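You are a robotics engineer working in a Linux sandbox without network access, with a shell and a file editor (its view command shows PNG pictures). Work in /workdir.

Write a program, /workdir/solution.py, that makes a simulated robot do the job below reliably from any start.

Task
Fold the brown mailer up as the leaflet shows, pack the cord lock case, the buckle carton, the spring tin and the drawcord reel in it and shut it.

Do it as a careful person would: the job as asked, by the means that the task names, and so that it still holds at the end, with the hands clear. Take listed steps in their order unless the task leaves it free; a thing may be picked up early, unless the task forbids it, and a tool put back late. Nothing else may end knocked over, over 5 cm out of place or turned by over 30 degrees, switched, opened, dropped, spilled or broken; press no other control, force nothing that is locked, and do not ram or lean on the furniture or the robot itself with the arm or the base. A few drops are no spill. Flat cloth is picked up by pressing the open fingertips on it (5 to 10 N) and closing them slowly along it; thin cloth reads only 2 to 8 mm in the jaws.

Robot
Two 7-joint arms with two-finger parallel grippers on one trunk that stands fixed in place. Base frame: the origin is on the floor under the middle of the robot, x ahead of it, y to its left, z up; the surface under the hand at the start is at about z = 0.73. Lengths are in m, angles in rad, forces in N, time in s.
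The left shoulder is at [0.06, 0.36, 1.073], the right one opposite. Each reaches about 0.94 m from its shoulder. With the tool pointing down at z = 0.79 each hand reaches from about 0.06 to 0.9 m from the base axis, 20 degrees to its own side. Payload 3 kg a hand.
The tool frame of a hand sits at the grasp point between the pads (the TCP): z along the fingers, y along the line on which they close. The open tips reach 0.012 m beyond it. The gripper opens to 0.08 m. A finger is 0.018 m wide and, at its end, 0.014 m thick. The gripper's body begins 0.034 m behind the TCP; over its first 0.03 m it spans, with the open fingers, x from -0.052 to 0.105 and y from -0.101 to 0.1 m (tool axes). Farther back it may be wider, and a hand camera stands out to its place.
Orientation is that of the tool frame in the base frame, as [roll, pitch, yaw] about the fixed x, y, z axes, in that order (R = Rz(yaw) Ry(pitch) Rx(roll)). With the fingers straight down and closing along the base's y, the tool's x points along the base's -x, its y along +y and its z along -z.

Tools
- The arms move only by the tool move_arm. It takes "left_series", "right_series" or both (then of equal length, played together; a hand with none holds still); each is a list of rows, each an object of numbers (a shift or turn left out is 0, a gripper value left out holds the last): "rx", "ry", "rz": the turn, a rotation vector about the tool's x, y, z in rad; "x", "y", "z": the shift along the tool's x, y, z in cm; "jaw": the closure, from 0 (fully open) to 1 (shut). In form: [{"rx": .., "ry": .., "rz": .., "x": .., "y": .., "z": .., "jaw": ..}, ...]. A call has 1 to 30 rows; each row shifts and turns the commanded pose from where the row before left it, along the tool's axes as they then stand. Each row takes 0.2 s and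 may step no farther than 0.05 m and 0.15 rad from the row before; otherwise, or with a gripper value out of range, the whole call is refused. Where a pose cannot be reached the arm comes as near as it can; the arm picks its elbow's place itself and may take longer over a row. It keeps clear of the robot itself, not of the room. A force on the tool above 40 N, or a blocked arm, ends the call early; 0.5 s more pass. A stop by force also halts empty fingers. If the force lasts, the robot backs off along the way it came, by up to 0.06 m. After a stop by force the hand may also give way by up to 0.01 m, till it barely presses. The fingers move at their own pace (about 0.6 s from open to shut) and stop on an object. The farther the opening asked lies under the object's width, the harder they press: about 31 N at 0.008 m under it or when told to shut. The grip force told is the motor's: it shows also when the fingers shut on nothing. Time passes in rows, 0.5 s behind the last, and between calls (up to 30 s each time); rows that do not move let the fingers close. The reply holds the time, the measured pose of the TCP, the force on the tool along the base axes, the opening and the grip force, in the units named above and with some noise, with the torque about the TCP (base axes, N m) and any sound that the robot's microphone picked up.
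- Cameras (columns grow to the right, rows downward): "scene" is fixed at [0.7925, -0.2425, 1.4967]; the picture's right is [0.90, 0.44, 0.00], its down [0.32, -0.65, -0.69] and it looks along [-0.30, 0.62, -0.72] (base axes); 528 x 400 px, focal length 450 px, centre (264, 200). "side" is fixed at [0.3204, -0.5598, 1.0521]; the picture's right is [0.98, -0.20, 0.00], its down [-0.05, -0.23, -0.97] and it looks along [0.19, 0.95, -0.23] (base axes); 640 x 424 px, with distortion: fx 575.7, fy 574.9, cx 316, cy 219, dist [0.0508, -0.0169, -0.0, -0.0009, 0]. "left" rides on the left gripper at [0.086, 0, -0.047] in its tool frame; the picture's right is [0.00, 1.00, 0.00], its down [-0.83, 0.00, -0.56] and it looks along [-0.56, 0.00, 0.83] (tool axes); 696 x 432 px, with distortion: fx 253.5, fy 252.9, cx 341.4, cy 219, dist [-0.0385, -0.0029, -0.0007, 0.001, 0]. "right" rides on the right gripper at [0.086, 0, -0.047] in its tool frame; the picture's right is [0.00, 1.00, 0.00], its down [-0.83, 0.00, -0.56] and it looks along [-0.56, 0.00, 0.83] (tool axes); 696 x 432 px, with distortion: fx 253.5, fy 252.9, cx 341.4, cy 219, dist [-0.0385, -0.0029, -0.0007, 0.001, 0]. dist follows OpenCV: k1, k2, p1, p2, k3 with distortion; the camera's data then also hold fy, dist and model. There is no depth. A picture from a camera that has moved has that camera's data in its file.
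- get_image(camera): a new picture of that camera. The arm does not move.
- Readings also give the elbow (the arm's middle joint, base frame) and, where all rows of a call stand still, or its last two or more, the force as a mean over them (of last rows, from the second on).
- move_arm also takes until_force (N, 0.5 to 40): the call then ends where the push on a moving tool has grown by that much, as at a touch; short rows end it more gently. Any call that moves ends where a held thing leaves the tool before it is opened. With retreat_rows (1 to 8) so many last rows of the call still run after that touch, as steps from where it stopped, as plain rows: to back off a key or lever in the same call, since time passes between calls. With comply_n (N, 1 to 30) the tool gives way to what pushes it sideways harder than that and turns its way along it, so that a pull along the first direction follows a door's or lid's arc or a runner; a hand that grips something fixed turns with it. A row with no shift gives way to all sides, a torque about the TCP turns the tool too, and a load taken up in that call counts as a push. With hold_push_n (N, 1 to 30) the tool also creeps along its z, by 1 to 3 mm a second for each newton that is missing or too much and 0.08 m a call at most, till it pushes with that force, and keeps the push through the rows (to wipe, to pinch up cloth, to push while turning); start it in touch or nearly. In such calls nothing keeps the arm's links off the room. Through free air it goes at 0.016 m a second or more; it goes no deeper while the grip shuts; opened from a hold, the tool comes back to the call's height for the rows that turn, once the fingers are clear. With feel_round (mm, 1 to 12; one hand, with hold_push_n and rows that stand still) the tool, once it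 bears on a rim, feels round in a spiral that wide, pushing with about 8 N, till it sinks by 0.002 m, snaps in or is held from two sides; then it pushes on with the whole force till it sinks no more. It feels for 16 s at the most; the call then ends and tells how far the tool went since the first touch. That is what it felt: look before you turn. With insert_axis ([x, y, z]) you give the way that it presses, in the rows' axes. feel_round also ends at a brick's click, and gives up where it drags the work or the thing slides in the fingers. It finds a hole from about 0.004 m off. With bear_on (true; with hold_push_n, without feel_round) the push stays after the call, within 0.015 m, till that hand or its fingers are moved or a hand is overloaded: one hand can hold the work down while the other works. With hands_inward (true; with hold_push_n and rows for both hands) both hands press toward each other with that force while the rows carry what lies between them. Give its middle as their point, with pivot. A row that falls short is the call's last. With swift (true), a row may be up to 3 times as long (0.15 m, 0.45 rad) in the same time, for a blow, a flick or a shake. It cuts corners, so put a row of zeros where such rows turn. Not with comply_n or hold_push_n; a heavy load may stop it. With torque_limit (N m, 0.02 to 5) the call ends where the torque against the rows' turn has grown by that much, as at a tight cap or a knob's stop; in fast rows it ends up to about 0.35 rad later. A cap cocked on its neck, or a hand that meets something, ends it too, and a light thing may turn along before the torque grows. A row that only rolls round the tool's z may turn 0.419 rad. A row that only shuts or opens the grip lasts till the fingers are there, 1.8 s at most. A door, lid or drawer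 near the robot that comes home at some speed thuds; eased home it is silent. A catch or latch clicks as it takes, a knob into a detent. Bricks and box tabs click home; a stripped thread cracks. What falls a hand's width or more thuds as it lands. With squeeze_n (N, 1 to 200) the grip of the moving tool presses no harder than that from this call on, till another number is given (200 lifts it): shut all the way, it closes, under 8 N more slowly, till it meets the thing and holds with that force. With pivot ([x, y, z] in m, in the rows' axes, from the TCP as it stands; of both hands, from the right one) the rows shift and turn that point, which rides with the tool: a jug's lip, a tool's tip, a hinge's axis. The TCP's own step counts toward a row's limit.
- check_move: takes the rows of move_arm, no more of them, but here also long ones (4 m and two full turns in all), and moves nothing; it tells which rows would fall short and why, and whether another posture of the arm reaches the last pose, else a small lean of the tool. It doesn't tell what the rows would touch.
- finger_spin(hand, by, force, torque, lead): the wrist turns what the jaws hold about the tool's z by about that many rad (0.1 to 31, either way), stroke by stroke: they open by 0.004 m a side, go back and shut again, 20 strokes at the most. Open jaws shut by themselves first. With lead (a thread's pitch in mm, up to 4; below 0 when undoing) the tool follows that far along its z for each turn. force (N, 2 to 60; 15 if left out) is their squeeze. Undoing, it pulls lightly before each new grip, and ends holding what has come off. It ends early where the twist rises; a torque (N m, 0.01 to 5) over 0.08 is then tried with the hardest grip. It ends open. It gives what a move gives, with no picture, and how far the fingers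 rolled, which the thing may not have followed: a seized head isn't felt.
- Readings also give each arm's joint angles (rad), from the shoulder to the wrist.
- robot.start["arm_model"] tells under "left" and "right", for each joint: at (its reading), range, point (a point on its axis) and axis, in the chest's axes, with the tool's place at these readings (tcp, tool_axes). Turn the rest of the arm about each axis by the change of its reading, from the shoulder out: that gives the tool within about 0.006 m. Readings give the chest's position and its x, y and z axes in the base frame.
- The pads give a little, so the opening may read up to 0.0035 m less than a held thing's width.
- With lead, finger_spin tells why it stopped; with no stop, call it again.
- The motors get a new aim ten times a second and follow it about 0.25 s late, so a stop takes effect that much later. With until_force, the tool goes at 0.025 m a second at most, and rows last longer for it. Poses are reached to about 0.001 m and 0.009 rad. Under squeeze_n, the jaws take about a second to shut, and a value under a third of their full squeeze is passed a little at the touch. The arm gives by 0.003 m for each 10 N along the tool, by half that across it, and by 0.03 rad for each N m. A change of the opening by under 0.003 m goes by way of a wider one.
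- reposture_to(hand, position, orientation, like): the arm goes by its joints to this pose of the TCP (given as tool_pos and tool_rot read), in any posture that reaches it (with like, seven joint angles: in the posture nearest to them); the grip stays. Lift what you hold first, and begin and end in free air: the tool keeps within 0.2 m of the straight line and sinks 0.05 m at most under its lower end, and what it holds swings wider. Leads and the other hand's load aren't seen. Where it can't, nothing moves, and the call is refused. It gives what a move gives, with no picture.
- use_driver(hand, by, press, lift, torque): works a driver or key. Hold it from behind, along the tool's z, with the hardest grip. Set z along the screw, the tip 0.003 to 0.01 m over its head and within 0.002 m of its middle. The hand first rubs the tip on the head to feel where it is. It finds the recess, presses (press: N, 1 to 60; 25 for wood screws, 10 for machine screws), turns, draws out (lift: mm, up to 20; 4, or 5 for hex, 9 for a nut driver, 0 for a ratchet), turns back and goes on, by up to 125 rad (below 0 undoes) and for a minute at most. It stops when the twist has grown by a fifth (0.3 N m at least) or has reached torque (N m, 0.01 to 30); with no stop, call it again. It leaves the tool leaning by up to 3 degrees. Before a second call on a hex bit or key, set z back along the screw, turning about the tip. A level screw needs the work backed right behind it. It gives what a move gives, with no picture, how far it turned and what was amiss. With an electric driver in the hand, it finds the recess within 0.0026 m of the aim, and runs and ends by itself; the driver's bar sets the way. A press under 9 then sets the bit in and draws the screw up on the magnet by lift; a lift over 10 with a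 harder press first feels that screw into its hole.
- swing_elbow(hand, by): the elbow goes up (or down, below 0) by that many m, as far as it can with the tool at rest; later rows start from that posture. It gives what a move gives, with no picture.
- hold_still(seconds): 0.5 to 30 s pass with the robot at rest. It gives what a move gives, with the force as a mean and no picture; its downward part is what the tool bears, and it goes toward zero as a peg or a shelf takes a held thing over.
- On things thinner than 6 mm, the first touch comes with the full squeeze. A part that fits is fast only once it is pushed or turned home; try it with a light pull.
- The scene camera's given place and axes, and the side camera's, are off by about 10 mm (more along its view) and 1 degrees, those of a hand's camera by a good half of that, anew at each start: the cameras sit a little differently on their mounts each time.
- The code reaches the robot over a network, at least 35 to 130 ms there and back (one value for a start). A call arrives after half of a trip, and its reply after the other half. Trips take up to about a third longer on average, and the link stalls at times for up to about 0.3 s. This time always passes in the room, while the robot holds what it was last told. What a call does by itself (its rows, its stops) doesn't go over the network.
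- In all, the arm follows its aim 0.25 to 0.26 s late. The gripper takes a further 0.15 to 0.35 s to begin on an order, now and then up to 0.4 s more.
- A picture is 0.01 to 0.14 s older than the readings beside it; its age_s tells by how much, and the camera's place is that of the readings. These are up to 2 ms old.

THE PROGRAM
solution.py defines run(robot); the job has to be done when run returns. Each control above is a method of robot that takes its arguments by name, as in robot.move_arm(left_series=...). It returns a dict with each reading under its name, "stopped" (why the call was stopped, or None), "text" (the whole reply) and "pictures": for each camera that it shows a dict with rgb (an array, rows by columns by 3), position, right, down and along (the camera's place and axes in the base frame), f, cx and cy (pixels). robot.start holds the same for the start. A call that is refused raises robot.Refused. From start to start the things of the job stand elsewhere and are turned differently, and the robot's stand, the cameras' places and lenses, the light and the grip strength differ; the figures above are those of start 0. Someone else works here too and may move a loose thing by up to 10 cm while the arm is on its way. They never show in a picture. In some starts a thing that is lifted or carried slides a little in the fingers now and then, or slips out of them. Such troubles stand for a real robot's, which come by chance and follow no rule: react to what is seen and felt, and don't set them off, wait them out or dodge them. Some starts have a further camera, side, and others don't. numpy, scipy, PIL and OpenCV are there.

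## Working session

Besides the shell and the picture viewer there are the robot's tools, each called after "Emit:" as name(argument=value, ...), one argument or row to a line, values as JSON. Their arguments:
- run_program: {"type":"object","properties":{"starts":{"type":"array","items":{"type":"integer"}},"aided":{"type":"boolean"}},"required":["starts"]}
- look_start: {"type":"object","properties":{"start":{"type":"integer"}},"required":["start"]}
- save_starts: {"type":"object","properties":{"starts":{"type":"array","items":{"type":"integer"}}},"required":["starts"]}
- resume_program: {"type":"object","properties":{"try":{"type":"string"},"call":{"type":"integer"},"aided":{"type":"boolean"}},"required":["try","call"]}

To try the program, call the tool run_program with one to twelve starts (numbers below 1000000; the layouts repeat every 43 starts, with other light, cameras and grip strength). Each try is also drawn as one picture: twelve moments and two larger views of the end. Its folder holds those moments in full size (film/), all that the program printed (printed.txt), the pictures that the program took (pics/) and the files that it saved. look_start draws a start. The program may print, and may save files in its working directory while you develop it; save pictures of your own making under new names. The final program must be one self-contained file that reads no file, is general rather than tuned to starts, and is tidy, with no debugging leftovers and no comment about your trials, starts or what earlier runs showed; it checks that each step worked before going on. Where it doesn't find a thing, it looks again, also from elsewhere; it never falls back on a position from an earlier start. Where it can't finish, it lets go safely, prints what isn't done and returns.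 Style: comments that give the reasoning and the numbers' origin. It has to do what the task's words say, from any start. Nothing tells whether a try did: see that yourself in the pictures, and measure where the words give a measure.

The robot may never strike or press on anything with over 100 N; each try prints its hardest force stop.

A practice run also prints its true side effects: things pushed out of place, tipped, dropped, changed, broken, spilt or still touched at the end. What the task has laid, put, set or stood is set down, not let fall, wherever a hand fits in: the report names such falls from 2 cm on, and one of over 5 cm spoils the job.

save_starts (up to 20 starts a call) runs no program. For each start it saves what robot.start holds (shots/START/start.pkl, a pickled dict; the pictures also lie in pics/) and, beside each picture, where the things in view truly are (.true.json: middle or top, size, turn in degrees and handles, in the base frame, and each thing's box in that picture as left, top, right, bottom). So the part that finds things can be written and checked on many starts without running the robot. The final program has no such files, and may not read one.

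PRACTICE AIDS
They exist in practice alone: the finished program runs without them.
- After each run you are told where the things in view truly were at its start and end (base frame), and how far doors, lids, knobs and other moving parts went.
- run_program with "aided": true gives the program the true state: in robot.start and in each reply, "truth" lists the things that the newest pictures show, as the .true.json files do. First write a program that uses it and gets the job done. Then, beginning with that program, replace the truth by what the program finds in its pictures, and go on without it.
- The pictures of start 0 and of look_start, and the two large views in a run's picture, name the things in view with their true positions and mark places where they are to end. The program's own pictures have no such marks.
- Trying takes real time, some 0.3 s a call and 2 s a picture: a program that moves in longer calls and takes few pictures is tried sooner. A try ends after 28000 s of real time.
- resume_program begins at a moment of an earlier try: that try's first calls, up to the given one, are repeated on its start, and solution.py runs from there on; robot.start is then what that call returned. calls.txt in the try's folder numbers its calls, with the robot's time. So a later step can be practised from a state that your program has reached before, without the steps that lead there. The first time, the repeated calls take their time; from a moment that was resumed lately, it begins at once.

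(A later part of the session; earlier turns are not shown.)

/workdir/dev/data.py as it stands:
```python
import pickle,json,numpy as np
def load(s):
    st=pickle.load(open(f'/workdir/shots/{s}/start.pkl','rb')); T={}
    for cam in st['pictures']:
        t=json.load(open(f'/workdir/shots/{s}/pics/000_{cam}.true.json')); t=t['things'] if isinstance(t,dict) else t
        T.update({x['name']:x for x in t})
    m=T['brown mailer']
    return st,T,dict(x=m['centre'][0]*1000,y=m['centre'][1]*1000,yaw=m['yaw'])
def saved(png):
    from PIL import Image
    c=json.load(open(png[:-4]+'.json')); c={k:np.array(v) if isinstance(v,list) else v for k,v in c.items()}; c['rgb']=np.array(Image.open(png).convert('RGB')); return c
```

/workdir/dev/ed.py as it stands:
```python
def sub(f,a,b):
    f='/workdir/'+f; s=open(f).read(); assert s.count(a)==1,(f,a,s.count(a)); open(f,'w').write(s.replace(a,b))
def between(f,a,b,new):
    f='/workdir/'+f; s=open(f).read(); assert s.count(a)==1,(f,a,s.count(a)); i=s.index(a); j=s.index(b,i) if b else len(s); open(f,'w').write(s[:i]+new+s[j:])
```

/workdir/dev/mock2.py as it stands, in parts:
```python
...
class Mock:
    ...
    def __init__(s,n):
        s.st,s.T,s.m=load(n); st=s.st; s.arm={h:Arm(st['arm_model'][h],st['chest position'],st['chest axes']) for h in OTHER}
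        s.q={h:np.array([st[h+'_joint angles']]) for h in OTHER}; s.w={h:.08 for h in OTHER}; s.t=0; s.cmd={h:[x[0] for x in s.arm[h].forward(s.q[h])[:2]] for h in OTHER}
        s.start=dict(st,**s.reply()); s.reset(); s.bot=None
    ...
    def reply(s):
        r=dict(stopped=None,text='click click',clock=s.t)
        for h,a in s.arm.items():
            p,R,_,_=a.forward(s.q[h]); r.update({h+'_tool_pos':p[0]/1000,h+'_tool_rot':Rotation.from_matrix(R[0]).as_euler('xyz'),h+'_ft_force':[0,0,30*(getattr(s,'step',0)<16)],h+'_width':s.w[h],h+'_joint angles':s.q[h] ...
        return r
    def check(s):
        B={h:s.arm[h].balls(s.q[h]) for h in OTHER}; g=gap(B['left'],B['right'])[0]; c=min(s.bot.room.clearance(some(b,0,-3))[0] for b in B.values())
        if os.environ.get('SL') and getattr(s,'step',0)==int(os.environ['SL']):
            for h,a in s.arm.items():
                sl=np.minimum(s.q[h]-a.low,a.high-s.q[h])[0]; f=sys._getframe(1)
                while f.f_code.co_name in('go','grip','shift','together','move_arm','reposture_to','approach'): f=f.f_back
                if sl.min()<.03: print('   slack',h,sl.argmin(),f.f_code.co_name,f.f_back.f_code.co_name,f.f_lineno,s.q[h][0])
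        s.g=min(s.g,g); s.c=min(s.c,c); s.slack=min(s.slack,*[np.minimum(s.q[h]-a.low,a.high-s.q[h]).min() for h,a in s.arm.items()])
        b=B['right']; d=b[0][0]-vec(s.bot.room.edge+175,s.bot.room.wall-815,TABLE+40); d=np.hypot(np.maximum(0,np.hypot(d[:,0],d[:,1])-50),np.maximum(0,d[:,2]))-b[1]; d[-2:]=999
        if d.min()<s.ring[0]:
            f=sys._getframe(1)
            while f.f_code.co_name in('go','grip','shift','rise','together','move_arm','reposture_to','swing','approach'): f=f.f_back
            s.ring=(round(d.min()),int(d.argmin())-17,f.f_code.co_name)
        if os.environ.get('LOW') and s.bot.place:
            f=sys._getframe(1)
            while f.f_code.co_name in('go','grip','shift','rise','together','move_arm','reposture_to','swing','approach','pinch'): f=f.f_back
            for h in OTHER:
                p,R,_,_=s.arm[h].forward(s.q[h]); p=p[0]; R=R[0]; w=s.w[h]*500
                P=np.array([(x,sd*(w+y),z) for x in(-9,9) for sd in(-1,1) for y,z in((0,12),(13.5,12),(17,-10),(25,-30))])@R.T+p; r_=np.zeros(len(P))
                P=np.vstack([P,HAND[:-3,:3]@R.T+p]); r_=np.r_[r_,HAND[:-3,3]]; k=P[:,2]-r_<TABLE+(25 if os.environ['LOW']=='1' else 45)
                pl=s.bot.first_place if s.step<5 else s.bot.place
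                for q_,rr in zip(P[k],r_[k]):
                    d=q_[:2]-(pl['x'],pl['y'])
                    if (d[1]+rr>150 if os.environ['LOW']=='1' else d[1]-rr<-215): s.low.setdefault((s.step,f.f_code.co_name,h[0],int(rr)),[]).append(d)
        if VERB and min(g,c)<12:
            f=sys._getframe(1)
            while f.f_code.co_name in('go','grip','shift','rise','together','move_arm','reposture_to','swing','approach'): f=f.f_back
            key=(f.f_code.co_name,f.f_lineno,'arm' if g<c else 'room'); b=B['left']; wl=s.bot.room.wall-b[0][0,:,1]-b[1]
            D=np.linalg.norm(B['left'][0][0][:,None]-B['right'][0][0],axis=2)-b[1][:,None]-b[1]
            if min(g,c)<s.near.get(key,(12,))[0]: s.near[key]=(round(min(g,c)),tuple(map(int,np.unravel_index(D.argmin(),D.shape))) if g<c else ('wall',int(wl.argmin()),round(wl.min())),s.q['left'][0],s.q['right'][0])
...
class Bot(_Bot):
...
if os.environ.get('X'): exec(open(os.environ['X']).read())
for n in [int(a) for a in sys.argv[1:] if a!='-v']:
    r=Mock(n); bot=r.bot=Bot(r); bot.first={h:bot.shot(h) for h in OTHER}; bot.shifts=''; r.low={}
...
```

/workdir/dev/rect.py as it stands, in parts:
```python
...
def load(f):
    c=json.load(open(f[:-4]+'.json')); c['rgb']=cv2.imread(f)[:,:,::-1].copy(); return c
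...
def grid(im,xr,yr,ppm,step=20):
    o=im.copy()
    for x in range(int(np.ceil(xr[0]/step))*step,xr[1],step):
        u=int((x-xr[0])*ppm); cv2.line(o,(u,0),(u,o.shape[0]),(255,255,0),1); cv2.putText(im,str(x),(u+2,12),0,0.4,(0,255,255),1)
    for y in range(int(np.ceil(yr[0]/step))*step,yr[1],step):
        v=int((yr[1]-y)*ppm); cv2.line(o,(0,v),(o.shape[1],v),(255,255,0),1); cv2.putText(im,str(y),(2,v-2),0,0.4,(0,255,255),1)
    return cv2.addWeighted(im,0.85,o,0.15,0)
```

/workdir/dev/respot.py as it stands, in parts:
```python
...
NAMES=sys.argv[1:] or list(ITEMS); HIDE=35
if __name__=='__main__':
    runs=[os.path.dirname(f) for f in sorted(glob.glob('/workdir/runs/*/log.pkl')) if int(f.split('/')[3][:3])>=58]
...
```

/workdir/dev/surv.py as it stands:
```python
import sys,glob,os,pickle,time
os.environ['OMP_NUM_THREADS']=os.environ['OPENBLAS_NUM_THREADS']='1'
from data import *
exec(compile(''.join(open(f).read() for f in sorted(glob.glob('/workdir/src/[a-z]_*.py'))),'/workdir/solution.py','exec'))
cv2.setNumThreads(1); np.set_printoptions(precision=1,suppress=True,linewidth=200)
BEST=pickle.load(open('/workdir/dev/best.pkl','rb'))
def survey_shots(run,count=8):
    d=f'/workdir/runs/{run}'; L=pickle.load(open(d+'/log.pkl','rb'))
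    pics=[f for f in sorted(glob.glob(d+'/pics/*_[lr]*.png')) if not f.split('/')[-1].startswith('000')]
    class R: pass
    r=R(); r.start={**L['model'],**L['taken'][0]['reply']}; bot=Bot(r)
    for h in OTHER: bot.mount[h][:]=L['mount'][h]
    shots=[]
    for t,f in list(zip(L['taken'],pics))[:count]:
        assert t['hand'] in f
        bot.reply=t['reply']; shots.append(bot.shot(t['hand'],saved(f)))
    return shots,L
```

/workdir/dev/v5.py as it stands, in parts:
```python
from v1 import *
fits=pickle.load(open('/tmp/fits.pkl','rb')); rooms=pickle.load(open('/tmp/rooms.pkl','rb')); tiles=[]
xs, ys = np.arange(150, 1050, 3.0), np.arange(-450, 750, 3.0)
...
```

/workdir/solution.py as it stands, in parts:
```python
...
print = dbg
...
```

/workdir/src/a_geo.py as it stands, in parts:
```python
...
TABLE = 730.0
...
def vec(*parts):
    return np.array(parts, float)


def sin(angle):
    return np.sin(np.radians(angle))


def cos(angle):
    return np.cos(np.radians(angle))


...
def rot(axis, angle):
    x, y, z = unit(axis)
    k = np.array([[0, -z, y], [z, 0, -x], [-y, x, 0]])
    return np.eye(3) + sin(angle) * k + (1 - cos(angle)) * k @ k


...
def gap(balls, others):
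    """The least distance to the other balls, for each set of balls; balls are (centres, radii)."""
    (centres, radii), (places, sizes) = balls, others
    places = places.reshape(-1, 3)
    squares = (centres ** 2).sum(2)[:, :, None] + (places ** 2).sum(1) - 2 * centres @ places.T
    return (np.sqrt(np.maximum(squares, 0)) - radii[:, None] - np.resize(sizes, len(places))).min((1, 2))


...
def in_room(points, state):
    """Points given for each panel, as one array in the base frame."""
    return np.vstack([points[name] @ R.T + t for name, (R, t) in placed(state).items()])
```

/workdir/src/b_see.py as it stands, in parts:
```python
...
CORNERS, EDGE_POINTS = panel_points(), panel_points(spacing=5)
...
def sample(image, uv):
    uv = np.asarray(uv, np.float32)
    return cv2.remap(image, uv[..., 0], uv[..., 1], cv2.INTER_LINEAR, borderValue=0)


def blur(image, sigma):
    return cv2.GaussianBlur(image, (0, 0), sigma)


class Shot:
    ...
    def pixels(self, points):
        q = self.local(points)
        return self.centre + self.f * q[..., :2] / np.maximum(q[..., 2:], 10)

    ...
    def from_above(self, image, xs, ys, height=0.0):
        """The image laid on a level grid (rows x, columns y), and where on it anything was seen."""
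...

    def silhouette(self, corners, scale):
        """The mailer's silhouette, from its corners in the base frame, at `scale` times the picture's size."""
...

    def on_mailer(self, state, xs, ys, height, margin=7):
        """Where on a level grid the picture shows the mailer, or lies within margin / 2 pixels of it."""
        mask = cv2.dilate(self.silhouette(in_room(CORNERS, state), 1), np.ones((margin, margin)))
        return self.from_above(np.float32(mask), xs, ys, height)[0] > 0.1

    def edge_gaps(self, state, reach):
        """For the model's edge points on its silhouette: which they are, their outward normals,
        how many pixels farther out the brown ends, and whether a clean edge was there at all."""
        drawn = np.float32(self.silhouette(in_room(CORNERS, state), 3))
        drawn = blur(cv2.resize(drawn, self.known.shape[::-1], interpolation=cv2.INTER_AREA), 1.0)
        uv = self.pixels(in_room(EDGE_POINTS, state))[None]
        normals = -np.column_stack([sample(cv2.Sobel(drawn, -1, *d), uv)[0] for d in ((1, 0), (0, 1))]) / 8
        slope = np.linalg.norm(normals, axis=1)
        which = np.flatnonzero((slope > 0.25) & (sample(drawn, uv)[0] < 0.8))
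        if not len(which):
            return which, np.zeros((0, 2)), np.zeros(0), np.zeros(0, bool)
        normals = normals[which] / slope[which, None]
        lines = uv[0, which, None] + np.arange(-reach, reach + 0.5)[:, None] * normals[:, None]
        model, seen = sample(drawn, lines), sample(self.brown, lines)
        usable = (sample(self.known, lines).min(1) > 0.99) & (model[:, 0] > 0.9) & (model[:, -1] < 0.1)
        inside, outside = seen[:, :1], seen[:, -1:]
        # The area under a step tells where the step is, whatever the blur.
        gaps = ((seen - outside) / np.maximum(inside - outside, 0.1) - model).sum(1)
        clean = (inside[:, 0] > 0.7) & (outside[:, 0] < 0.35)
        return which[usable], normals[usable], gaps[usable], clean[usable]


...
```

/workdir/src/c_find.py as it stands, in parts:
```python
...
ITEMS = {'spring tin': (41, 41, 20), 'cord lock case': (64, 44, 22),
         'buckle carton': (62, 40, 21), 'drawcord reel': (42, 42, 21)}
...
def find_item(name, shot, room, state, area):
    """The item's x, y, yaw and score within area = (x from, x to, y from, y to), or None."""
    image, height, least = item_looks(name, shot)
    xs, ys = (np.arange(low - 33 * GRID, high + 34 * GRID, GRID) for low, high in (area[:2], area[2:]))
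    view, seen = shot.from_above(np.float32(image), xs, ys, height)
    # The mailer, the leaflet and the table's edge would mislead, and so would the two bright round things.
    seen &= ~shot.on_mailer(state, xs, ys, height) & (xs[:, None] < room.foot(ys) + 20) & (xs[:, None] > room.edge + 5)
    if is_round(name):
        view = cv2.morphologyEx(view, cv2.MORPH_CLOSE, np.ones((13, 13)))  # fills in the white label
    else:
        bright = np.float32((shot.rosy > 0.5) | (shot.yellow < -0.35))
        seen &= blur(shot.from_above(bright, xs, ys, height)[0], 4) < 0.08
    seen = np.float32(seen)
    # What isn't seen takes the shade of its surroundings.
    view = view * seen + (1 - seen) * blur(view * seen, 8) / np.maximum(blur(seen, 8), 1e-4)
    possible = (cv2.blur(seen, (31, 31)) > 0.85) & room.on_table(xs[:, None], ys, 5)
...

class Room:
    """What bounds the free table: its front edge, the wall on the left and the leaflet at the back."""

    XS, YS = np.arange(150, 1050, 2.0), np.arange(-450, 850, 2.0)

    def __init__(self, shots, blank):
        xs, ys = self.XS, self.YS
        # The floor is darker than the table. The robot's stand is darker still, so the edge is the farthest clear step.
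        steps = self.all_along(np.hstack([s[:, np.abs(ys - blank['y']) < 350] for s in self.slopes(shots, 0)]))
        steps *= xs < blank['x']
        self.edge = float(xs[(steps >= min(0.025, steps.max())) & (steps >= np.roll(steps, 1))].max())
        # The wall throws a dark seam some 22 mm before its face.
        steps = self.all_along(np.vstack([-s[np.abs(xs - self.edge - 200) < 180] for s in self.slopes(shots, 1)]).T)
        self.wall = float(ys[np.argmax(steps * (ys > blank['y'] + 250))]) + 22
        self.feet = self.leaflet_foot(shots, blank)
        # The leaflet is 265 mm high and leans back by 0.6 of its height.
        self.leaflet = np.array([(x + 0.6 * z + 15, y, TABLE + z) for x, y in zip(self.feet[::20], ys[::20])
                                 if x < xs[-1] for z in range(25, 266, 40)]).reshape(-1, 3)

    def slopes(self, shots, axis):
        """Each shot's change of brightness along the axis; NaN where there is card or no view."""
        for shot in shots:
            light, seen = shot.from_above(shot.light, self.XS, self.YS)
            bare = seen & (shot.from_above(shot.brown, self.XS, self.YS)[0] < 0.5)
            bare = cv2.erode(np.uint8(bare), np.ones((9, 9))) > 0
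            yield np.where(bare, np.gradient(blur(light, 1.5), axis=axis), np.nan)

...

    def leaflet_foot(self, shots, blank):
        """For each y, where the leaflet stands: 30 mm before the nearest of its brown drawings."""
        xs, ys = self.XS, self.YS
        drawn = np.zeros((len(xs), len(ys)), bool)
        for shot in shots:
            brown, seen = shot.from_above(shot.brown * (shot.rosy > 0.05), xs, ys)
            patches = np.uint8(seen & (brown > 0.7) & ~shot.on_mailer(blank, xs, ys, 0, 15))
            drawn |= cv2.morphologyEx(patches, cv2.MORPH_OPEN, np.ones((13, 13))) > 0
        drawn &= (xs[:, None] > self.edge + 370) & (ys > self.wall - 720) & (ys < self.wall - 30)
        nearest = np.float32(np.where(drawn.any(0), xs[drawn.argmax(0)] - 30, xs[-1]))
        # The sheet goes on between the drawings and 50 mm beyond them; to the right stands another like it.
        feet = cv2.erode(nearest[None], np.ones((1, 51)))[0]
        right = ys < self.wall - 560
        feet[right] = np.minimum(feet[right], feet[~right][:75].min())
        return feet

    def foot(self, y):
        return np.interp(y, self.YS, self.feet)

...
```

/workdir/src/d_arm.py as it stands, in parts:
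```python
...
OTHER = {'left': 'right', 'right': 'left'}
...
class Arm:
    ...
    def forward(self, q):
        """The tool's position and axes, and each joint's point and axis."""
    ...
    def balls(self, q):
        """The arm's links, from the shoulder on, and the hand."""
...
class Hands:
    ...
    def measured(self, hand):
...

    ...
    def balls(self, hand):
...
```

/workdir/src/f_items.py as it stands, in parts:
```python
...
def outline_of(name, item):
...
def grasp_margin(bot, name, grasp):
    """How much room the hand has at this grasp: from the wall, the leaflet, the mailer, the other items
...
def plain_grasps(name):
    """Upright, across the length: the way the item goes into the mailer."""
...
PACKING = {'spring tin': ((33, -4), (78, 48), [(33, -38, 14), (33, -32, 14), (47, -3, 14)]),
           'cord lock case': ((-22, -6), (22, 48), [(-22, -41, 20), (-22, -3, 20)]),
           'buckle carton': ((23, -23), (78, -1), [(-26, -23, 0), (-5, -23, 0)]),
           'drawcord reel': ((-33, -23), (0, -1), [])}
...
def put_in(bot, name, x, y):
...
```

View /tmp/m0.png

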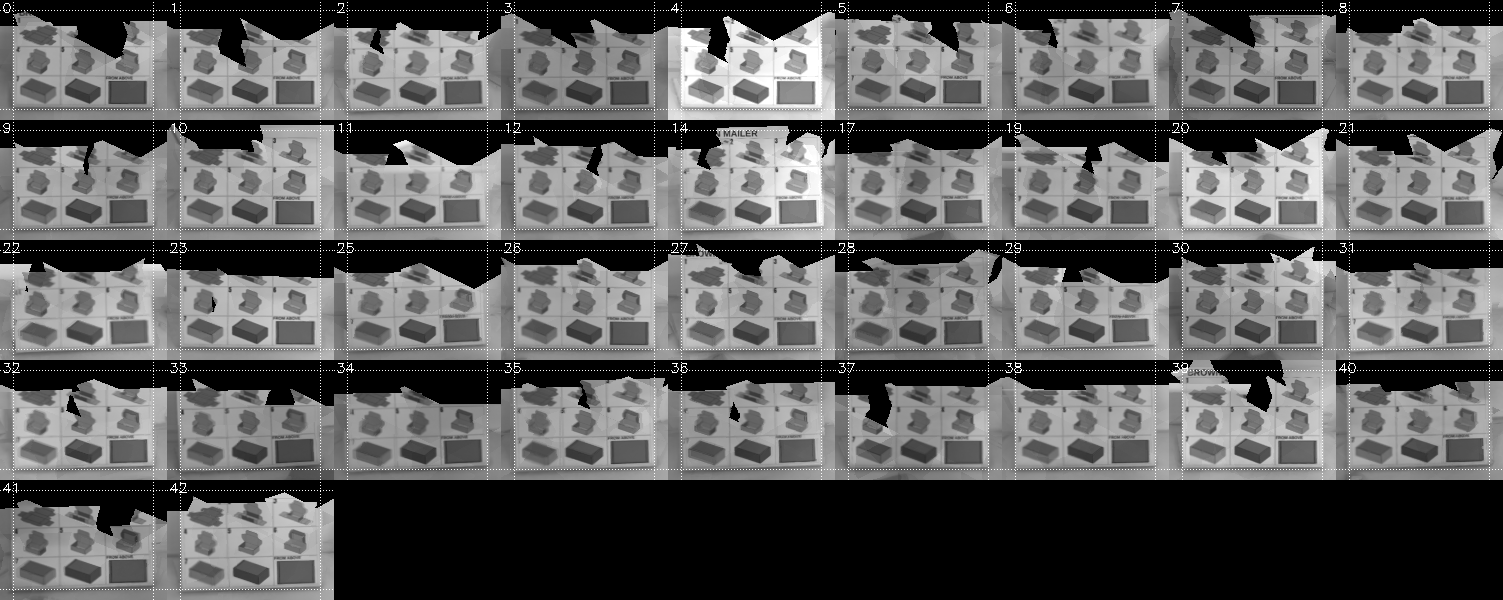

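```bash
cd /workdir/dev && cat ed.py && python3 - <<'P'
from ed import *
between('c_find','        self.feet = self.leaflet_foot(shots, blank)','    def slopes(', '''        corner, yaw = self.find_leaflet(shots, blank)
        self.feet = np.where(ys < corner[1] + 10, corner[0] + (corner[1] - ys) * sin(yaw) / cos(yaw), xs[-1])
        # To the right of the place of work stands another leaflet like it.
        self.feet[ys < self.wall - 560] = self.foot(self.wall - vec(560, 410)).min()
        # Both as balls of 15 mm radius, which lie closer together along the left edge.
        columns = [(corner[1] - 8, 20)] + [(y, 45) for y in np.arange(corner[1] - 40, ys[0], -40)]
        self.leaflet = np.vstack([vec(self.foot(y) + 15, y, TABLE) + on_leaflet(0, np.arange(292, 0, -step), yaw)
                                  for y, step in columns])

''')
between('c_find','    def leaflet_foot(','    def foot(', '''    def find_leaflet(self, shots, blank):
        """The leaflet's lower left corner and its yaw, from its three rows of three brown drawings."""
        # The first drawing's middle is 73 mm along the sheet and 52 up; they follow each other at 137 and 88 mm.
        along, up = (grid.ravel() for grid in np.meshgrid(np.arange(-2, 10) / 4, np.arange(-2, 10) / 4))
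        weights = (1 + cos(360 * along)) * (1 + cos(360 * up)) - 1
        images = [blur(np.float32(shot.brown * (shot.rosy > 0.05) * shot.known * ~shot.mailer_mask(blank, 15)), 2)
                  for shot in shots]

        def best_at(yaw):
            points = corners[:, None] + on_leaflet(73 + 137 * along, 52 + 88 * up, yaw)
            scores = sum(sample(image, shot.pixels(points)) @ weights for image, shot in zip(images, shots))
            return scores.max(), corners[scores.argmax()], yaw

        corner, yaw = vec(self.edge + 470, self.wall - 230, TABLE), 0
        for step, count in ((16, 10), (3, 5)):
            shifts = step * np.arange(-count, count + 1)
            corners = corner + [vec(x, y, 0) for x in shifts for y in shifts]
            _, corner, yaw = max(map(best_at, yaw + np.arange(-5, 6) * step / 4), key=lambda fit: fit[0])
        return corner, yaw

''')
sub('c_find','''class Room:
''','''def on_leaflet(along, up, yaw):
    """Points on the leaflet, from its lower left corner. It is 420 by 297 mm and leans back by 29 degrees."""
    return np.column_stack(np.broadcast_arrays(up * sin(29), -along, up * cos(29))) @ rot(Z, yaw).T


class Room:
''')
between('b_see','    def on_mailer(','    def edge_gaps(','''    def mailer_mask(self, state, margin):
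        """Where the picture shows the mailer, or lies within margin / 2 pixels of it."""
        return cv2.dilate(self.silhouette(in_room(CORNERS, state), 1), np.ones((margin, margin))) > 0

''')
sub('c_find','''    seen &= ~shot.on_mailer(state, xs, ys, height) & (xs[:, None] < room.foot(ys) + 20) & (xs[:, None] > room.edge + 5)
''','''    seen &= shot.from_above(np.float32(shot.mailer_mask(state, 7)), xs, ys, height)[0] < 0.1
    seen &= (xs[:, None] < room.foot(ys) + 20) & (xs[:, None] > room.edge + 5)
''')
P
grep -n "on_mailer" ../src/*.py; cat > leaf3.py <<'P'
from surv import *
from multiprocessing import Pool
def one(n):
    shots,L=survey_shots(BEST[n]); m=L['marks'][1]; t=time.time(); room=Room(shots,m['state']); t=time.time()-t; c,yaw=room.find_leaflet(shots,m['state'])
    us,vs=np.arange(-40,460,3.),np.arange(-30,330,3.); U,V=np.meshgrid(us,vs); G=(c+on_leaflet(U.ravel(),V.ravel(),yaw)).reshape(len(vs),len(us),3)
    V=np.array([np.where(sample(s.known,s.pixels(G))>.99,sample(np.float32(np.exp(s.light)),s.pixels(G)),np.nan) for s in shots]); v=np.uint8(np.clip(np.nan_to_num(np.nanmedian(V,0))*1.2,0,255))
    v[[10,109],::3]=255; v[::3,[13,153]]=255; v=v[::-1].copy(); cv2.putText(v,str(n),(2,12),0,.45,255)
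    for s in shots: s.mount[:]=0
    r2=Room(shots[:2],m['state']); c2,yaw2=r2.find_leaflet(shots[:2],m['state'])
    Y5=room.wall-520+vec(-130,-60,0,60,130)
    return v,f"{n} ({c[0]:.0f},{c[1]:.0f}) {yaw:.1f} two: {c2[0]-c[0]:.0f},{c2[1]-c[1]:.0f},{yaw2-yaw:.0f} foot-old {room.foot(Y5).min()-np.interp(Y5,Room.YS,m['room']['feet']).min():.0f};",room.__dict__
import warnings; warnings.simplefilter('ignore')
with Pool(2) as p: R=p.map(one,sorted(BEST))
print(*[r[1] for r in R]); print(len(R[0][2]['leaflet']))
pickle.dump({n:r[2] for n,r in zip(sorted(BEST),R)},open('rooms.pkl','wb'))
ims=[r[0] for r in R]; ims+=[ims[0]*0]*(40-len(ims)); cv2.imwrite('/tmp/m0.png',np.vstack([np.hstack(ims[i:i+8]) for i in range(0,40,8)]))
P
python3 leaf3.py
```

```text
def sub(f,a,b):
    f='/workdir/'+f; s=open(f).read(); assert s.count(a)==1,(f,a,s.count(a)); open(f,'w').write(s.replace(a,b))
def between(f,a,b,new):
    f='/workdir/'+f; s=open(f).read(); assert s.count(a)==1,(f,a,s.count(a)); i=s.index(a); j=s.index(b,i) if b else len(s); open(f,'w').write(s[:i]+new+s[j:])
../src/b_see.py:79:    def on_mailer(self, state, xs, ys, height, margin=7):
../src/c_find.py:52:    seen &= ~shot.on_mailer(state, xs, ys, height) & (xs[:, None] < room.foot(ys) + 20) & (xs[:, None] > room.edge + 5)
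../src/c_find.py:122:            patches = np.uint8(seen & (brown > 0.7) & ~shot.on_mailer(blank, xs, ys, 0, 15))Traceback (most recent call last):
  File "<stdin>", line 2, in <module>
  File "/workdir/dev/ed.py", line 4, in between
    f='/workdir/'+f; s=open(f).read(); assert s.count(a)==1,(f,a,s.count(a)); i=s.index(a); j=s.index(b,i) if b else len(s); open(f,'w').write(s[:i]+new+s[j:])
                       ~~~~^^^
FileNotFoundError: [Errno 2] No such file or directory: '/workdir/c_find'
multiprocessing.pool.RemoteTraceback: 
"""
Traceback (most recent call last):
  File "/workdir/dev/leaf3.py", line 4, in one
    shots,L=survey_shots(BEST[n]); m=L['marks'][1]; t=time.time(); room=Room(shots,m['state']); t=time.time()-t; c,yaw=room.find_leaflet(shots,m['state'])
                                                                                                                       ^^^^^^^^^^^^^^^^^
AttributeError: 'Room' object has no attribute 'find_leaflet'
"""

The above exception was the direct cause of the following exception:

Traceback (most recent call last):
  File "/workdir/dev/leaf3.py", line 13, in <module>
    with Pool(2) as p: R=p.map(one,sorted(BEST))
                         ~~~~~^^^^^^^^^^^^^^^^^^
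AttributeError: 'Room' object has no attribute 'find_leaflet'
```

```bash
cd /workdir/dev && sed -i "s#f='/workdir/'+f;#f='/workdir/'+(f if '/' in f else f'src/{f}.py');#" ed.py && python3 - <<'P'
from ed import *
between('c_find','        self.feet = self.leaflet_foot(shots, blank)','    def slopes(', '''        corner, yaw = self.find_leaflet(shots, blank)
        along = np.minimum(420, (corner[1] - ys) / cos(yaw))
        self.feet = np.where(along > -10, corner[0] + along * sin(yaw), xs[-1])
        # To the right of the place of work stands another leaflet like it.
        right = ys < self.wall - 560
        self.feet[right] = np.minimum(self.feet[right], self.feet[~right][:75].min())
        # Both as balls of 15 mm radius, which lie closer together along the left edge.
        columns = [(corner[1] - 8, 20)] + [(y, 45) for y in np.arange(corner[1] - 40, ys[0], -40)]
        self.leaflet = np.vstack([vec(self.foot(y) + 15, y, TABLE) + on_leaflet(0, np.arange(292, 0, -step), yaw)
                                  for y, step in columns])

''')
between('c_find','    def leaflet_foot(','    def foot(', '''    def find_leaflet(self, shots, blank):
        """The leaflet's lower left corner and its yaw, from its three rows of three brown drawings."""
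        # The first drawing's middle is 73 mm along the sheet and 52 up; they follow each other at 137 and 88 mm.
        along, up = (grid.ravel() for grid in np.meshgrid(np.arange(-2, 10) / 4, np.arange(-2, 10) / 4))
        weights = (1 + cos(360 * along)) * (1 + cos(360 * up)) - 1
        images = [blur(np.float32(shot.brown * (shot.rosy > 0.05) * shot.known * ~shot.mailer_mask(blank, 15)), 2)
                  for shot in shots]

        def best_at(yaw):
            points = corners[:, None] + on_leaflet(73 + 137 * along, 52 + 88 * up, yaw)
            scores = sum(sample(image, shot.pixels(points)) @ weights for image, shot in zip(images, shots))
            return scores.max(), corners[scores.argmax()], yaw

        corner, yaw = vec(self.edge + 470, self.wall - 230, TABLE), 0
        for step, count in ((16, 10), (3, 5)):
            shifts = step * np.arange(-count, count + 1)
            corners = corner + [vec(x, y, 0) for x in shifts for y in shifts]
            _, corner, yaw = max(map(best_at, yaw + np.arange(-5, 6) * step / 4), key=lambda fit: fit[0])
        return corner, yaw

''')
sub('c_find','''class Room:
''','''def on_leaflet(along, up, yaw):
    """Points on the leaflet, from its lower left corner. It is 420 by 297 mm and leans back by 29 degrees."""
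    return np.column_stack(np.broadcast_arrays(up * sin(29), -along, up * cos(29))) @ rot(Z, yaw).T


class Room:
''')
between('b_see','    def on_mailer(','    def edge_gaps(','''    def mailer_mask(self, state, margin):
        """Where the picture shows the mailer, or lies within margin / 2 pixels of it."""
        return cv2.dilate(self.silhouette(in_room(CORNERS, state), 1), np.ones((margin, margin))) > 0

''')
sub('c_find','''    seen &= ~shot.on_mailer(state, xs, ys, height) & (xs[:, None] < room.foot(ys) + 20) & (xs[:, None] > room.edge + 5)
''','''    seen &= shot.from_above(np.float32(shot.mailer_mask(state, 7)), xs, ys, height)[0] < 0.1
    seen &= (xs[:, None] < room.foot(ys) + 20) & (xs[:, None] > room.edge + 5)
''')
P
grep -n "on_mailer" ../src/*.py; python3 leaf3.py 2>&1 | tail -5
```

```text
0 (782,462) -1.5 two: 5,6,-2 foot-old 5; 1 (777,364) -3.0 two: -4,-2,-0 foot-old -9; 2 (821,216) 3.2 two: 10,1,-2 foot-old -10; 3 (805,413) 0.0 two: -9,-10,0 foot-old 7; 4 (820,249) -2.5 two: 10,15,-3 foot-old 5; 5 (707,509) 3.2 two: -1,-5,0 foot-old 1; 6 (761,385) -3.2 two: 8,20,-2 foot-old 1; 7 (748,362) -3.0 two: -6,2,1 foot-old 5; 8 (787,411) -1.5 two: -13,-5,2 foot-old -6; 9 (814,436) -5.5 two: -18,-28,4 foot-old -2; 10 (753,397) -3.2 two: -13,1,3 foot-old -1; 11 (875,326) -4.8 two: 17,5,-6 foot-old -10; 12 (701,455) 5.0 two: -5,-3,3 foot-old -4; 14 (796,212) -8.8 two: 3,-7,1 foot-old 11; 17 (866,345) -11.0 two: -8,-6,1 foot-old -14; 19 (843,456) 0.0 two: -36,10,9 foot-old -1; 20 (769,358) -2.5 two: 2,-5,-4 foot-old 15; 21 (751,329) 3.8 two: 12,-6,-6 foot-old 1; 22 (811,210) 0.8 two: 6,1,-2 foot-old -2; 23 (870,313) 4.8 two: 10,-1,-6 foot-old -15; 25 (851,411) -1.5 two: -8,13,5 foot-old -2; 26 (784,386) -2.5 two: -27,-11,5 foot-old 4; 27 (668,324) 8.0 two: -1,19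,2 foot-old -2; 28 (855,299) -11.0 two: -18,-5,1 foot-old -10; 29 (834,308) 0.8 two: 1,-7,2 foot-old -0; 30 (739,372) -7.2 two: 22,-5,-5 foot-old 10; 31 (862,420) -3.0 two: -5,-4,1 foot-old -4; 32 (873,348) -10.5 two: -31,-3,6 foot-old -14; 33 (846,501) 0.8 two: 9,-6,-3 foot-old 7; 34 (907,428) -1.5 two: -6,6,2 foot-old -6; 35 (823,364) -6.2 two: 0,1,2 foot-old -3; 36 (869,317) -3.2 two: -4,4,-1 foot-old -5; 37 (858,331) -2.5 two: -33,-6,6 foot-old 4; 38 (862,424) -0.8 two: -34,4,7 foot-old -1; 39 (714,393) 4.0 two: -1,-3,-1 foot-old 1; 40 (816,411) -7.2 two: 6,-7,0 foot-old -5; 41 (771,472) -7.0 two: -1,-9,0 foot-old -10; 42 (762,315) -1.8 two: 20,3,-4 foot-old 3;
169
```

View /tmp/m0.png

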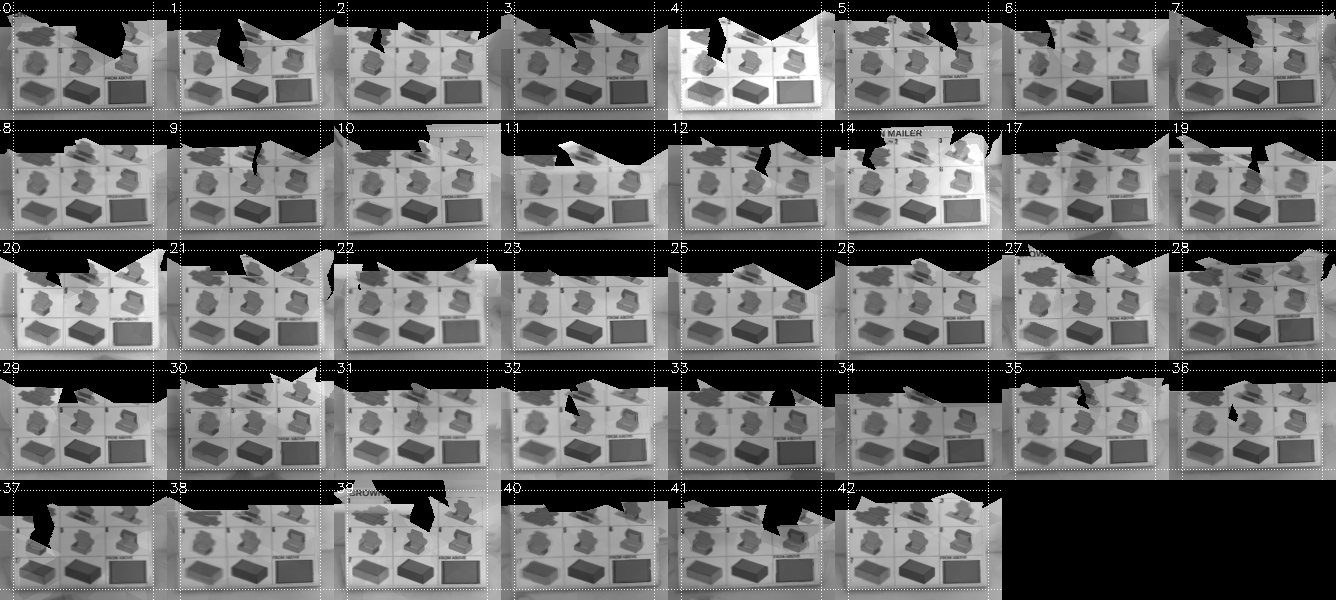

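```bash
cd /workdir/dev && python3 - <<'P'
from ed import *
between('c_find',"        # The first drawing's middle is","        images = [blur",'''        # Each drawing's middle, along and up the sheet, in a white field of 136 by 88 mm.
        middles = np.array([(73, 51), (210, 51), (347, 42)] + [(along, up) for up in (136, 222) for along in (73, 210, 347)])
        field = np.array([(a, b) for a in range(-2, 3) for b in range(-2, 3)]) / 5
        weights = np.tile((1 + cos(360 * field)).prod(1) - 1, len(middles))
        spots = (middles[:, None] + field * (136, 88)).reshape(-1, 2)
''')
sub('c_find',"on_leaflet(73 + 137 * along, 52 + 88 * up, yaw)","on_leaflet(*spots.T, yaw)")
P
python3 leaf3.py 2>&1 | tail -5 | tr ';' '\n' | awk '{printf "%s %s %s %s; ",$1,$2,$3,$7}'
```

```text
0 (776,456) 0.0 10; 1 (774,363) -1.5 -1; 2 (818,210) 4.8 -12; 3 (798,409) 2.5 4; 4 (814,252) -0.2 12; 5 (703,508) 5.0 5; 6 (774,397) -5.5 -2; 7 (745,355) -0.8 16; 8 (771,407) 3.2 0; 9 (814,426) -4.8 3; 10 (743,390) 0.0 13; 11 (875,317) -4.0 -4; 12 (699,443) 7.0 -1; 14 (790,215) -5.5 22; 17 (860,342) -8.8 -4; 19 (840,450) 4.0 9; 20 (769,358) -1.8 20; 21 (754,329) 2.2 1; 22 (802,210) 4.8 -8; 23 (866,309) 6.5 -17; 25 (863,423) -3.8 -6; 26 (781,377) -1.8 6; 27 (665,324) 8.8 -4; 28 (857,294) -9.8 2; 29 (837,307) 0.8 3; 30 (732,359) -6.2 11; 31 (875,429) -5.5 -9; 32 (862,344) -5.5 12; 33 (833,485) 4.0 7; 34 (910,427) -1.5 -3; 35 (821,364) -5.5 1; 36 (872,326) -4.0 -7; 37 (849,325) 0.8 10; 38 (856,421) 1.8 4; 39 (715,396) 4.8 4; 40 (816,405) -6.5 0; 41 (772,472) -5.5 2; 42 (764,315) -0.8 13;    ; 169   ; 
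```

View /tmp/m0.png

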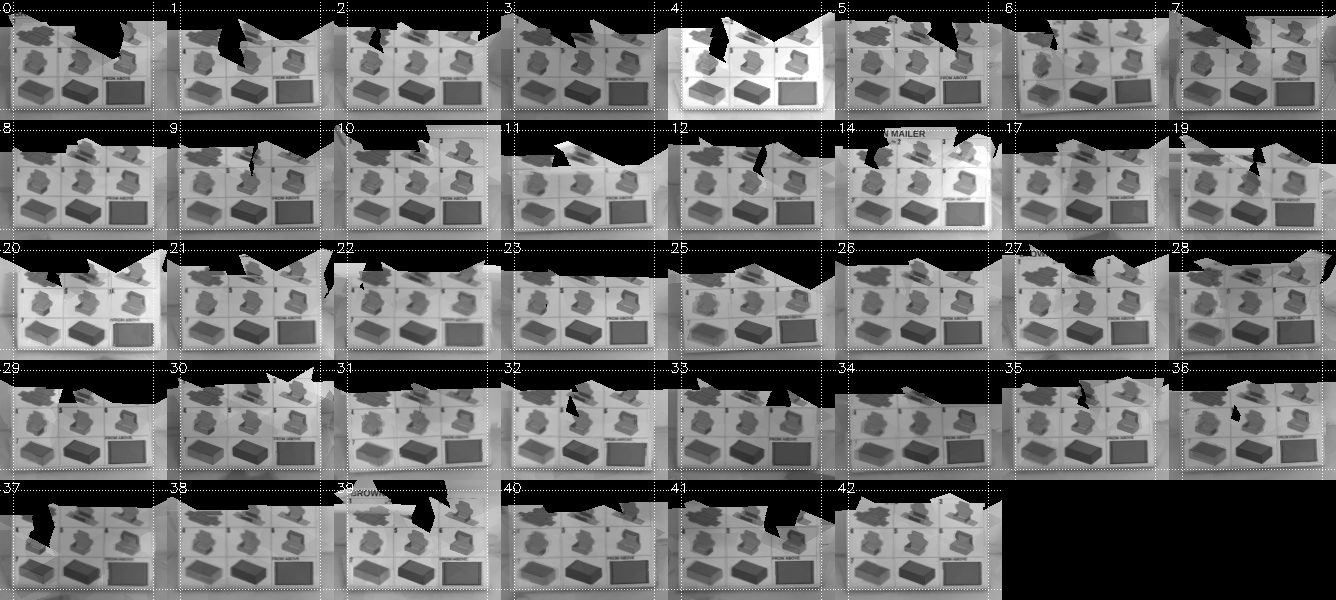

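```bash
cd /workdir/dev && python3 - <<'P'
from ed import *
between('c_find',"    def find_leaflet(","    def foot(",'''    def find_leaflet(self, shots, blank):
        """The leaflet's lower left corner and its yaw, from its three rows of three brown drawings."""
        # Each drawing's middle, along and up the sheet, in a white field of 136 by 88 mm.
        middles = [(-137, 54), (0, 54), (137, 45)] + [(along, up) for up in (139, 225) for along in (-137, 0, 137)]
        field = np.array([(a, b) for a in range(-2, 3) for b in range(-2, 3)]) / 5
        weights = np.tile((1 + cos(360 * field)).prod(1) - 1, len(middles))
        spots = np.vstack([middle + field * (136, 88) for middle in middles])
        images = [blur(np.float32(shot.brown * (shot.rosy > 0.05) * shot.known * ~shot.mailer_mask(blank, 15)), 2)
                  for shot in shots]

        def best_at(yaw):
            points = places[:, None] + on_leaflet(*spots.T, yaw)
            scores = sum(sample(image, shot.pixels(points)) @ weights for image, shot in zip(images, shots))
            return scores.max(), places[scores.argmax()], yaw

        # It stands at the back of the table, and faces the front to within 20 degrees.
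        place, yaw = vec(self.edge + 470, self.wall - 440, TABLE), 0
        for step, count in ((16, 10), (3, 6)):
            shifts = step * np.arange(-count, count + 1)
            places = place + [vec(x, y, 0) for x in shifts for y in shifts]
            _, place, yaw = max(map(best_at, yaw + np.arange(-5, 6) * step / 4), key=lambda fit: fit[0])
        return place + on_leaflet(-210, 0, yaw)[0], yaw

''')
sub('c_find',"from its lower left corner. It is","from the middle of its foot. It is")
P
python3 leaf3.py 2>&1 | tail -5 | tr ';' '\n' | awk '{printf "%s %s %s %s %s; ",$1,$2,$3,$5,$7}'; sed -n '/^def bring/,/^def /p' ../src/g_fold.py; cat allm.sh
```

```text
0 (773,453) 0.0 4,9,-2 7; 1 (770,363) -1.5 -17,2,2 -4; 2 (821,213) 3.2 -4,-5,0 -10; 3 (796,409) 2.5 -8,-12,1 2; 4 (808,249) -0.2 -36,-7,6 6; 5 (696,507) 5.8 5,4,-2 1; 6 (742,382) 0.8 27,25,-6 6; 7 (739,355) 0.0 -3,3,0 15; 8 (775,407) 1.8 12,-5,-2 -1; 9 (809,428) -4.8 -3,-20,-0 -1; 10 (737,390) 0.0 -11,5,3 7; 11 (862,320) -2.5 21,6,-6 -6; 12 (694,444) 7.2 3,7,-2 -4; 14 (788,214) -5.8 10,-12,-2 19; 17 (857,340) -8.8 8,-0,-1 -7; 19 (832,449) 4.8 -19,-5,5 4; 20 (763,358) -1.0 9,-2,-3 18; 21 (748,326) 2.5 15,0,-5 -5; 22 (800,210) 3.8 -7,-9,0 -11; 23 (859,307) 7.2 6,-4,-1 -22; 25 (841,410) 0.8 -27,-4,10 1; 26 (777,377) -1.8 -27,-7,7 3; 27 (655,321) 9.8 28,17,-4 -12; 28 (846,297) -8.0 -8,-8,-1 3; 29 (828,301) 2.5 -8,2,2 -2; 30 (727,358) -5.5 41,5,-9 12; 31 (861,420) -1.5 -1,2,2 7; 32 (857,343) -5.5 -19,2,3 7; 33 (820,481) 5.5 -11,-4,2 -1; 34 (897,421) 0.2 1,13,1 -4; 35 (815,362) -4.8 1,-3,2 1; 36 (864,317) -2.2 -9,-2,2 -2; 37 (843,324) 1.5 -28,-13,3 4; 38 (853,421) 1.8 -28,-1,6 1; 39 (712,395) 4.0 -6,-9,2 -0; 40 (811,404) -6.5 15,1,-1 -5; 41 (762,469) -3.2 15,3,-4 8; 42 (752,315) 0.8 19,-6,-3 8;     ; 169    ; def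 bring(bot, goal):
    """Carries the mailer to the goal by its front wall, in two goes where one arm cannot turn it so far."""
    def way_of(hand, variant, tilt, places):
        angle = max(64, bot.state['front'])
        # Lifted by 45 mm it clears what lies about; the tuck's end trails on the table.
        grips = variant([front_grip(a, lift, w, up, 58, tilt) for a, lift, w, up in
                         ((angle, 0, 44, 95), (angle, 0, 44, 49), (max(angle, 70), 45, 0, 49), (max(angle, 70), 0, 0, 49))])
        way = rocked(bot.state, grips[:2])
        for place, grip in [(place, grips[2]) for place in places] + [(places[-1], grips[3])]:
            R = rot(Z, place['yaw'])
            way.append(bot.to_frame(hand, (vec(place['x'], place['y'], TABLE) + R @ grip[0], R @ grip[1])))
        return way

    for _ in range(3):
        if near(bot.state, goal, bot.leeway, 0.3 * bot.leeway):
            return
        for hand in OTHER:
            bot.release(hand)
            bot.set_frame(hand, bot.state)
        whole = carry_places(bot.state, goal, 60)
        options = []
        for penalty, places in ((0, whole), (8, whole[:len(whole) // 2 + 1])):
            options += [(bot.plan(hand, way_of(hand, variant, tilt, places))[1] + penalty, hand, variant, tilt, places)
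                        for hand in OTHER for variant in variants() for tilt in (0, 25)]
            cost, *best = min(options, key=lambda option: option[0])
            if cost < 8:
                break
        hand, places = best[0], best[-1]
        pinch(bot, hand, way_of(*best), 'front wall')
        way = way_of(*best)
        bot.go(hand, way[2:-1], step=20, turn=0.1)
        bot.go(hand, way[-1:], step=12)
        bot.expect(places[-1])
        bot.release(hand)
        bot.rise(hand)
        bot.look([hand], {'front': 15})
    if not near(bot.state, goal, 20, 6):
        raise Trouble('the mailer is not at the place of work')


def tip_up_base(bot):
#!/bin/bash
cd /workdir/dev; S=${1:-1}; (python3 mock2.py $(seq 0 $((2*S)) 42) > /tmp/ma.txt 2>&1 &  python3 mock2.py $(seq $S $((2*S)) 42) > /tmp/mb.txt 2>&1; wait); cat /tmp/ma.txt /tmp/mb.txt | sort -n
```

```bash
cd /workdir/dev && cat > mc.py <<'P'
"""moved items on the mock: mc.py from to | mc.py -k k1 k2 ..."""
exec(open('mock2.py').read().split("for n in [int(a)")[0])
import pickle,copy
from multiprocessing import Pool
BEST=pickle.load(open('best.pkl','rb')); ROOMS=pickle.load(open('rooms.pkl','rb')); LOGS={}
def solid(room):
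    j=np.flatnonzero(room.feet<1040)[-1]-5; c=vec(room.feet[j],room.YS[j],TABLE); yaw=np.degrees(np.arctan2(room.feet[j-50]-room.feet[j],100)); return c,yaw
def leaf_dist(room,P):
    c,yaw=solid(room); q=(P-c)@rot(Z,yaw)
    d=np.stack([-(q[:,0]*cos(29)-q[:,2]*sin(29)),q[:,1],q[:,2]-260,q[:,0]-190],1); return np.where((d>0).any(1),np.linalg.norm(np.maximum(d,0),axis=1),d.max(1))
def case(k):
    rng=np.random.default_rng(k)
    while True:
        n=int(rng.choice(sorted(BEST))); i=int(rng.integers(9,13)); name=list(PACKING)[i-9]
        if n not in LOGS: LOGS[n]=pickle.load(open(f'/workdir/runs/{BEST[n]}/log.pkl','rb'))
        if i not in LOGS[n]['marks']: continue
        m=copy.deepcopy(LOGS[n]['marks'][i]); room=Room.__new__(Room); room.__dict__=ROOMS[n]; it=m['items'][name]; a=rng.uniform(0,360); d=rng.uniform(40,100)
        it['x']+=d*cos(a); it['y']+=d*sin(a); P=outline_of(name,it)
        if it['x']<room.edge+30 or P[:,1].max()>room.wall-25 or leaf_dist(room,P-15*Z).min()<8: continue
        O=np.vstack([outline_of(o,p) for o,p in m['items'].items() if o!=name]+[in_room(EDGE_POINTS,m['state'])])
        if gap((P[None],np.zeros(len(P))),(O,vec(0)))[0]<8: continue
        # only the hard ones
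        class B: pass
        b=B(); b.items=m['items']; b.room=room; b.state=m['state']; b.arm={'left':B()}; b.arm['left'].points=[vec(60,360,1073)]; case.all+=1
        if os.environ.get('EASY') or np.percentile([grasp_margin(b,name,g) for g in plain_grasps(name)],70)<15: return n,name,m,room,LOGS[n]
case.all=0
def one(k):
    a0=case.all; n,name,m,room,L=case(k); r=Mock(n); rep=[t for t in L['taken'] if t['n']<=m['n']][-1]['reply']
    r.q={h:np.array([rep[h+'_joint angles']]) for h in OTHER}; r.cmd={h:[x[0] for x in r.arm[h].forward(r.q[h])[:2]] for h in OTHER}; r.start=dict(r.st,**r.reply()); r.t=1; r.step=9
    bot=r.bot=Bot(r); bot.first=dict.fromkeys(OTHER); bot.shifts=''; bot.room=room
    for key in('state','items','place','first_place','high','packed'): setattr(bot,key,m[key])
    bot.state.update(bot.place); it=dict(bot.items[name]); worst={}; seen=[]
    def note(key,v):
        f=sys._getframe(2)
        while f.f_code.co_name in('go','grip','shift','together','move_arm','reposture_to'): f=f.f_back
        if v<worst.get(key,(999,))[0]: worst[key]=(round(v),f'{f.f_code.co_name}+{f.f_lineno-f.f_code.co_firstlineno}')
    def check():
        c,rad=r.arm['left'].balls(r.q['left']); c,rad=c[0,5:-3],rad[5:-3]; p,R=(x[0] for x in r.arm['left'].forward(r.q['left'])[:2]); f=sys._getframe(1); w=r.w['left']*500; held=w<1 and p[2]<TABLE+100 and name not in bot.packed
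        if held: w=ITEMS[name][0]/2
        F=np.array([(x,sd*(w+y),z) for x in(-9,9) for sd in(-1,1) for y,z in((0,12),(13.5,12),(17,-10),(25,-30))]+[(x*ITEMS[name][1]/2,y*w,23) for x in(-1,1) for y in(-1,1) if held])@R.T+p
        c=np.vstack([c,F]); rad=np.r_[rad,np.zeros(len(F))]
        note('leaf',(leaf_dist(room,c)-rad).min()); note('wall',(room.wall-c[:,1]-rad).min())
        if p[1]>bot.state['y']+150: note('mailer',gap((c[None],rad),(in_room(EDGE_POINTS,bot.state),vec(0)))[0])
    r.check=check
    def spot(nm,shots,area):
        p,R=bot.measured('left'); cam=p+R@vec(86,0,-47); P=outline_of(nm,bot.items[nm]); rays=cam+(P-cam)[:,None]*np.linspace(0,1,30)[:,None]
        seen.append(np.mean(leaf_dist(room,rays.reshape(-1,3)).reshape(len(P),-1).min(1)>0)); return True
    bot.spot=spot; o=''; t0=time.time()
    try: put_in(bot,name,*PACKING[name][0])
    except Trouble as e:
        import traceback; o=f"!! {e} {[f.name for f in traceback.extract_tb(e.__traceback__)][2:]}"
    o+=''.join(f' {k_}{v}' for k_,v in worst.items() if v[0]<0)+f' seen{min(seen+[1]):.1f}'*int(min(seen+[1])<.9)
    c,yaw=solid(room)
    return case.all-a0,bool(o),f"{k} L{n} {name[:4]} ({it['x']:.0f},{it['y']:.0f},{it['yaw']%180:.0f}) wall{it['y']-room.wall:.0f} leaf({it['x']-c[0]:.0f},{it['y']-c[1]:.0f}) M({it['x']-bot.place['x']:.0f},{it['y']-bot.place['y']:.0f}) [{bot.shifts}] {time.time()-t0:.0f}s {o}"
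if __name__=='__main__':
    ks=list(map(int,sys.argv[2:])) if sys.argv[1]=='-k' else range(int(sys.argv[1]),int(sys.argv[2]))
    with Pool(2) as p: R=p.map(one,ks)
    for a,bad,t in R:
        if bad or sys.argv[1]=='-k': print(t)
    print('bad',sum(r[1] for r in R),'fail',sum('!!' in r[2] for r in R),'of',len(R),'hard, of',sum(r[0] for r in R))
P
time python3 mc.py 0 100 2>&1 | tail -45
```

```text
18 L40 cord (564,211,48) wall-337 leaf(-247,-191) M(74,183) [c] 1s  mailer(-1, 'rise+6')
22 L12 draw (647,321,0) wall-329 leaf(-48,-123) M(157,191) [] 1s  mailer(-5, 'pick+30')
94 L1 spri (541,262,0) wall-338 leaf(-229,-100) M(51,182) [] 1s  mailer(-4, 'pick+35')
96 L0 spri (837,523,0) wall-131 leaf(64,71) M(347,389) [s] 1s !! the left arm cannot reach ['shift_item', 'shift_item', 'pick', 'swing', 'swing']
98 L12 draw (651,322,0) wall-328 leaf(-44,-122) M(161,192) [] 1s  mailer(-2, 'pick+31')
bad 5 fail 1 of 100 hard, of 425
real	0m46.006s
user	1m25.018s
sys	0m3.290s
```

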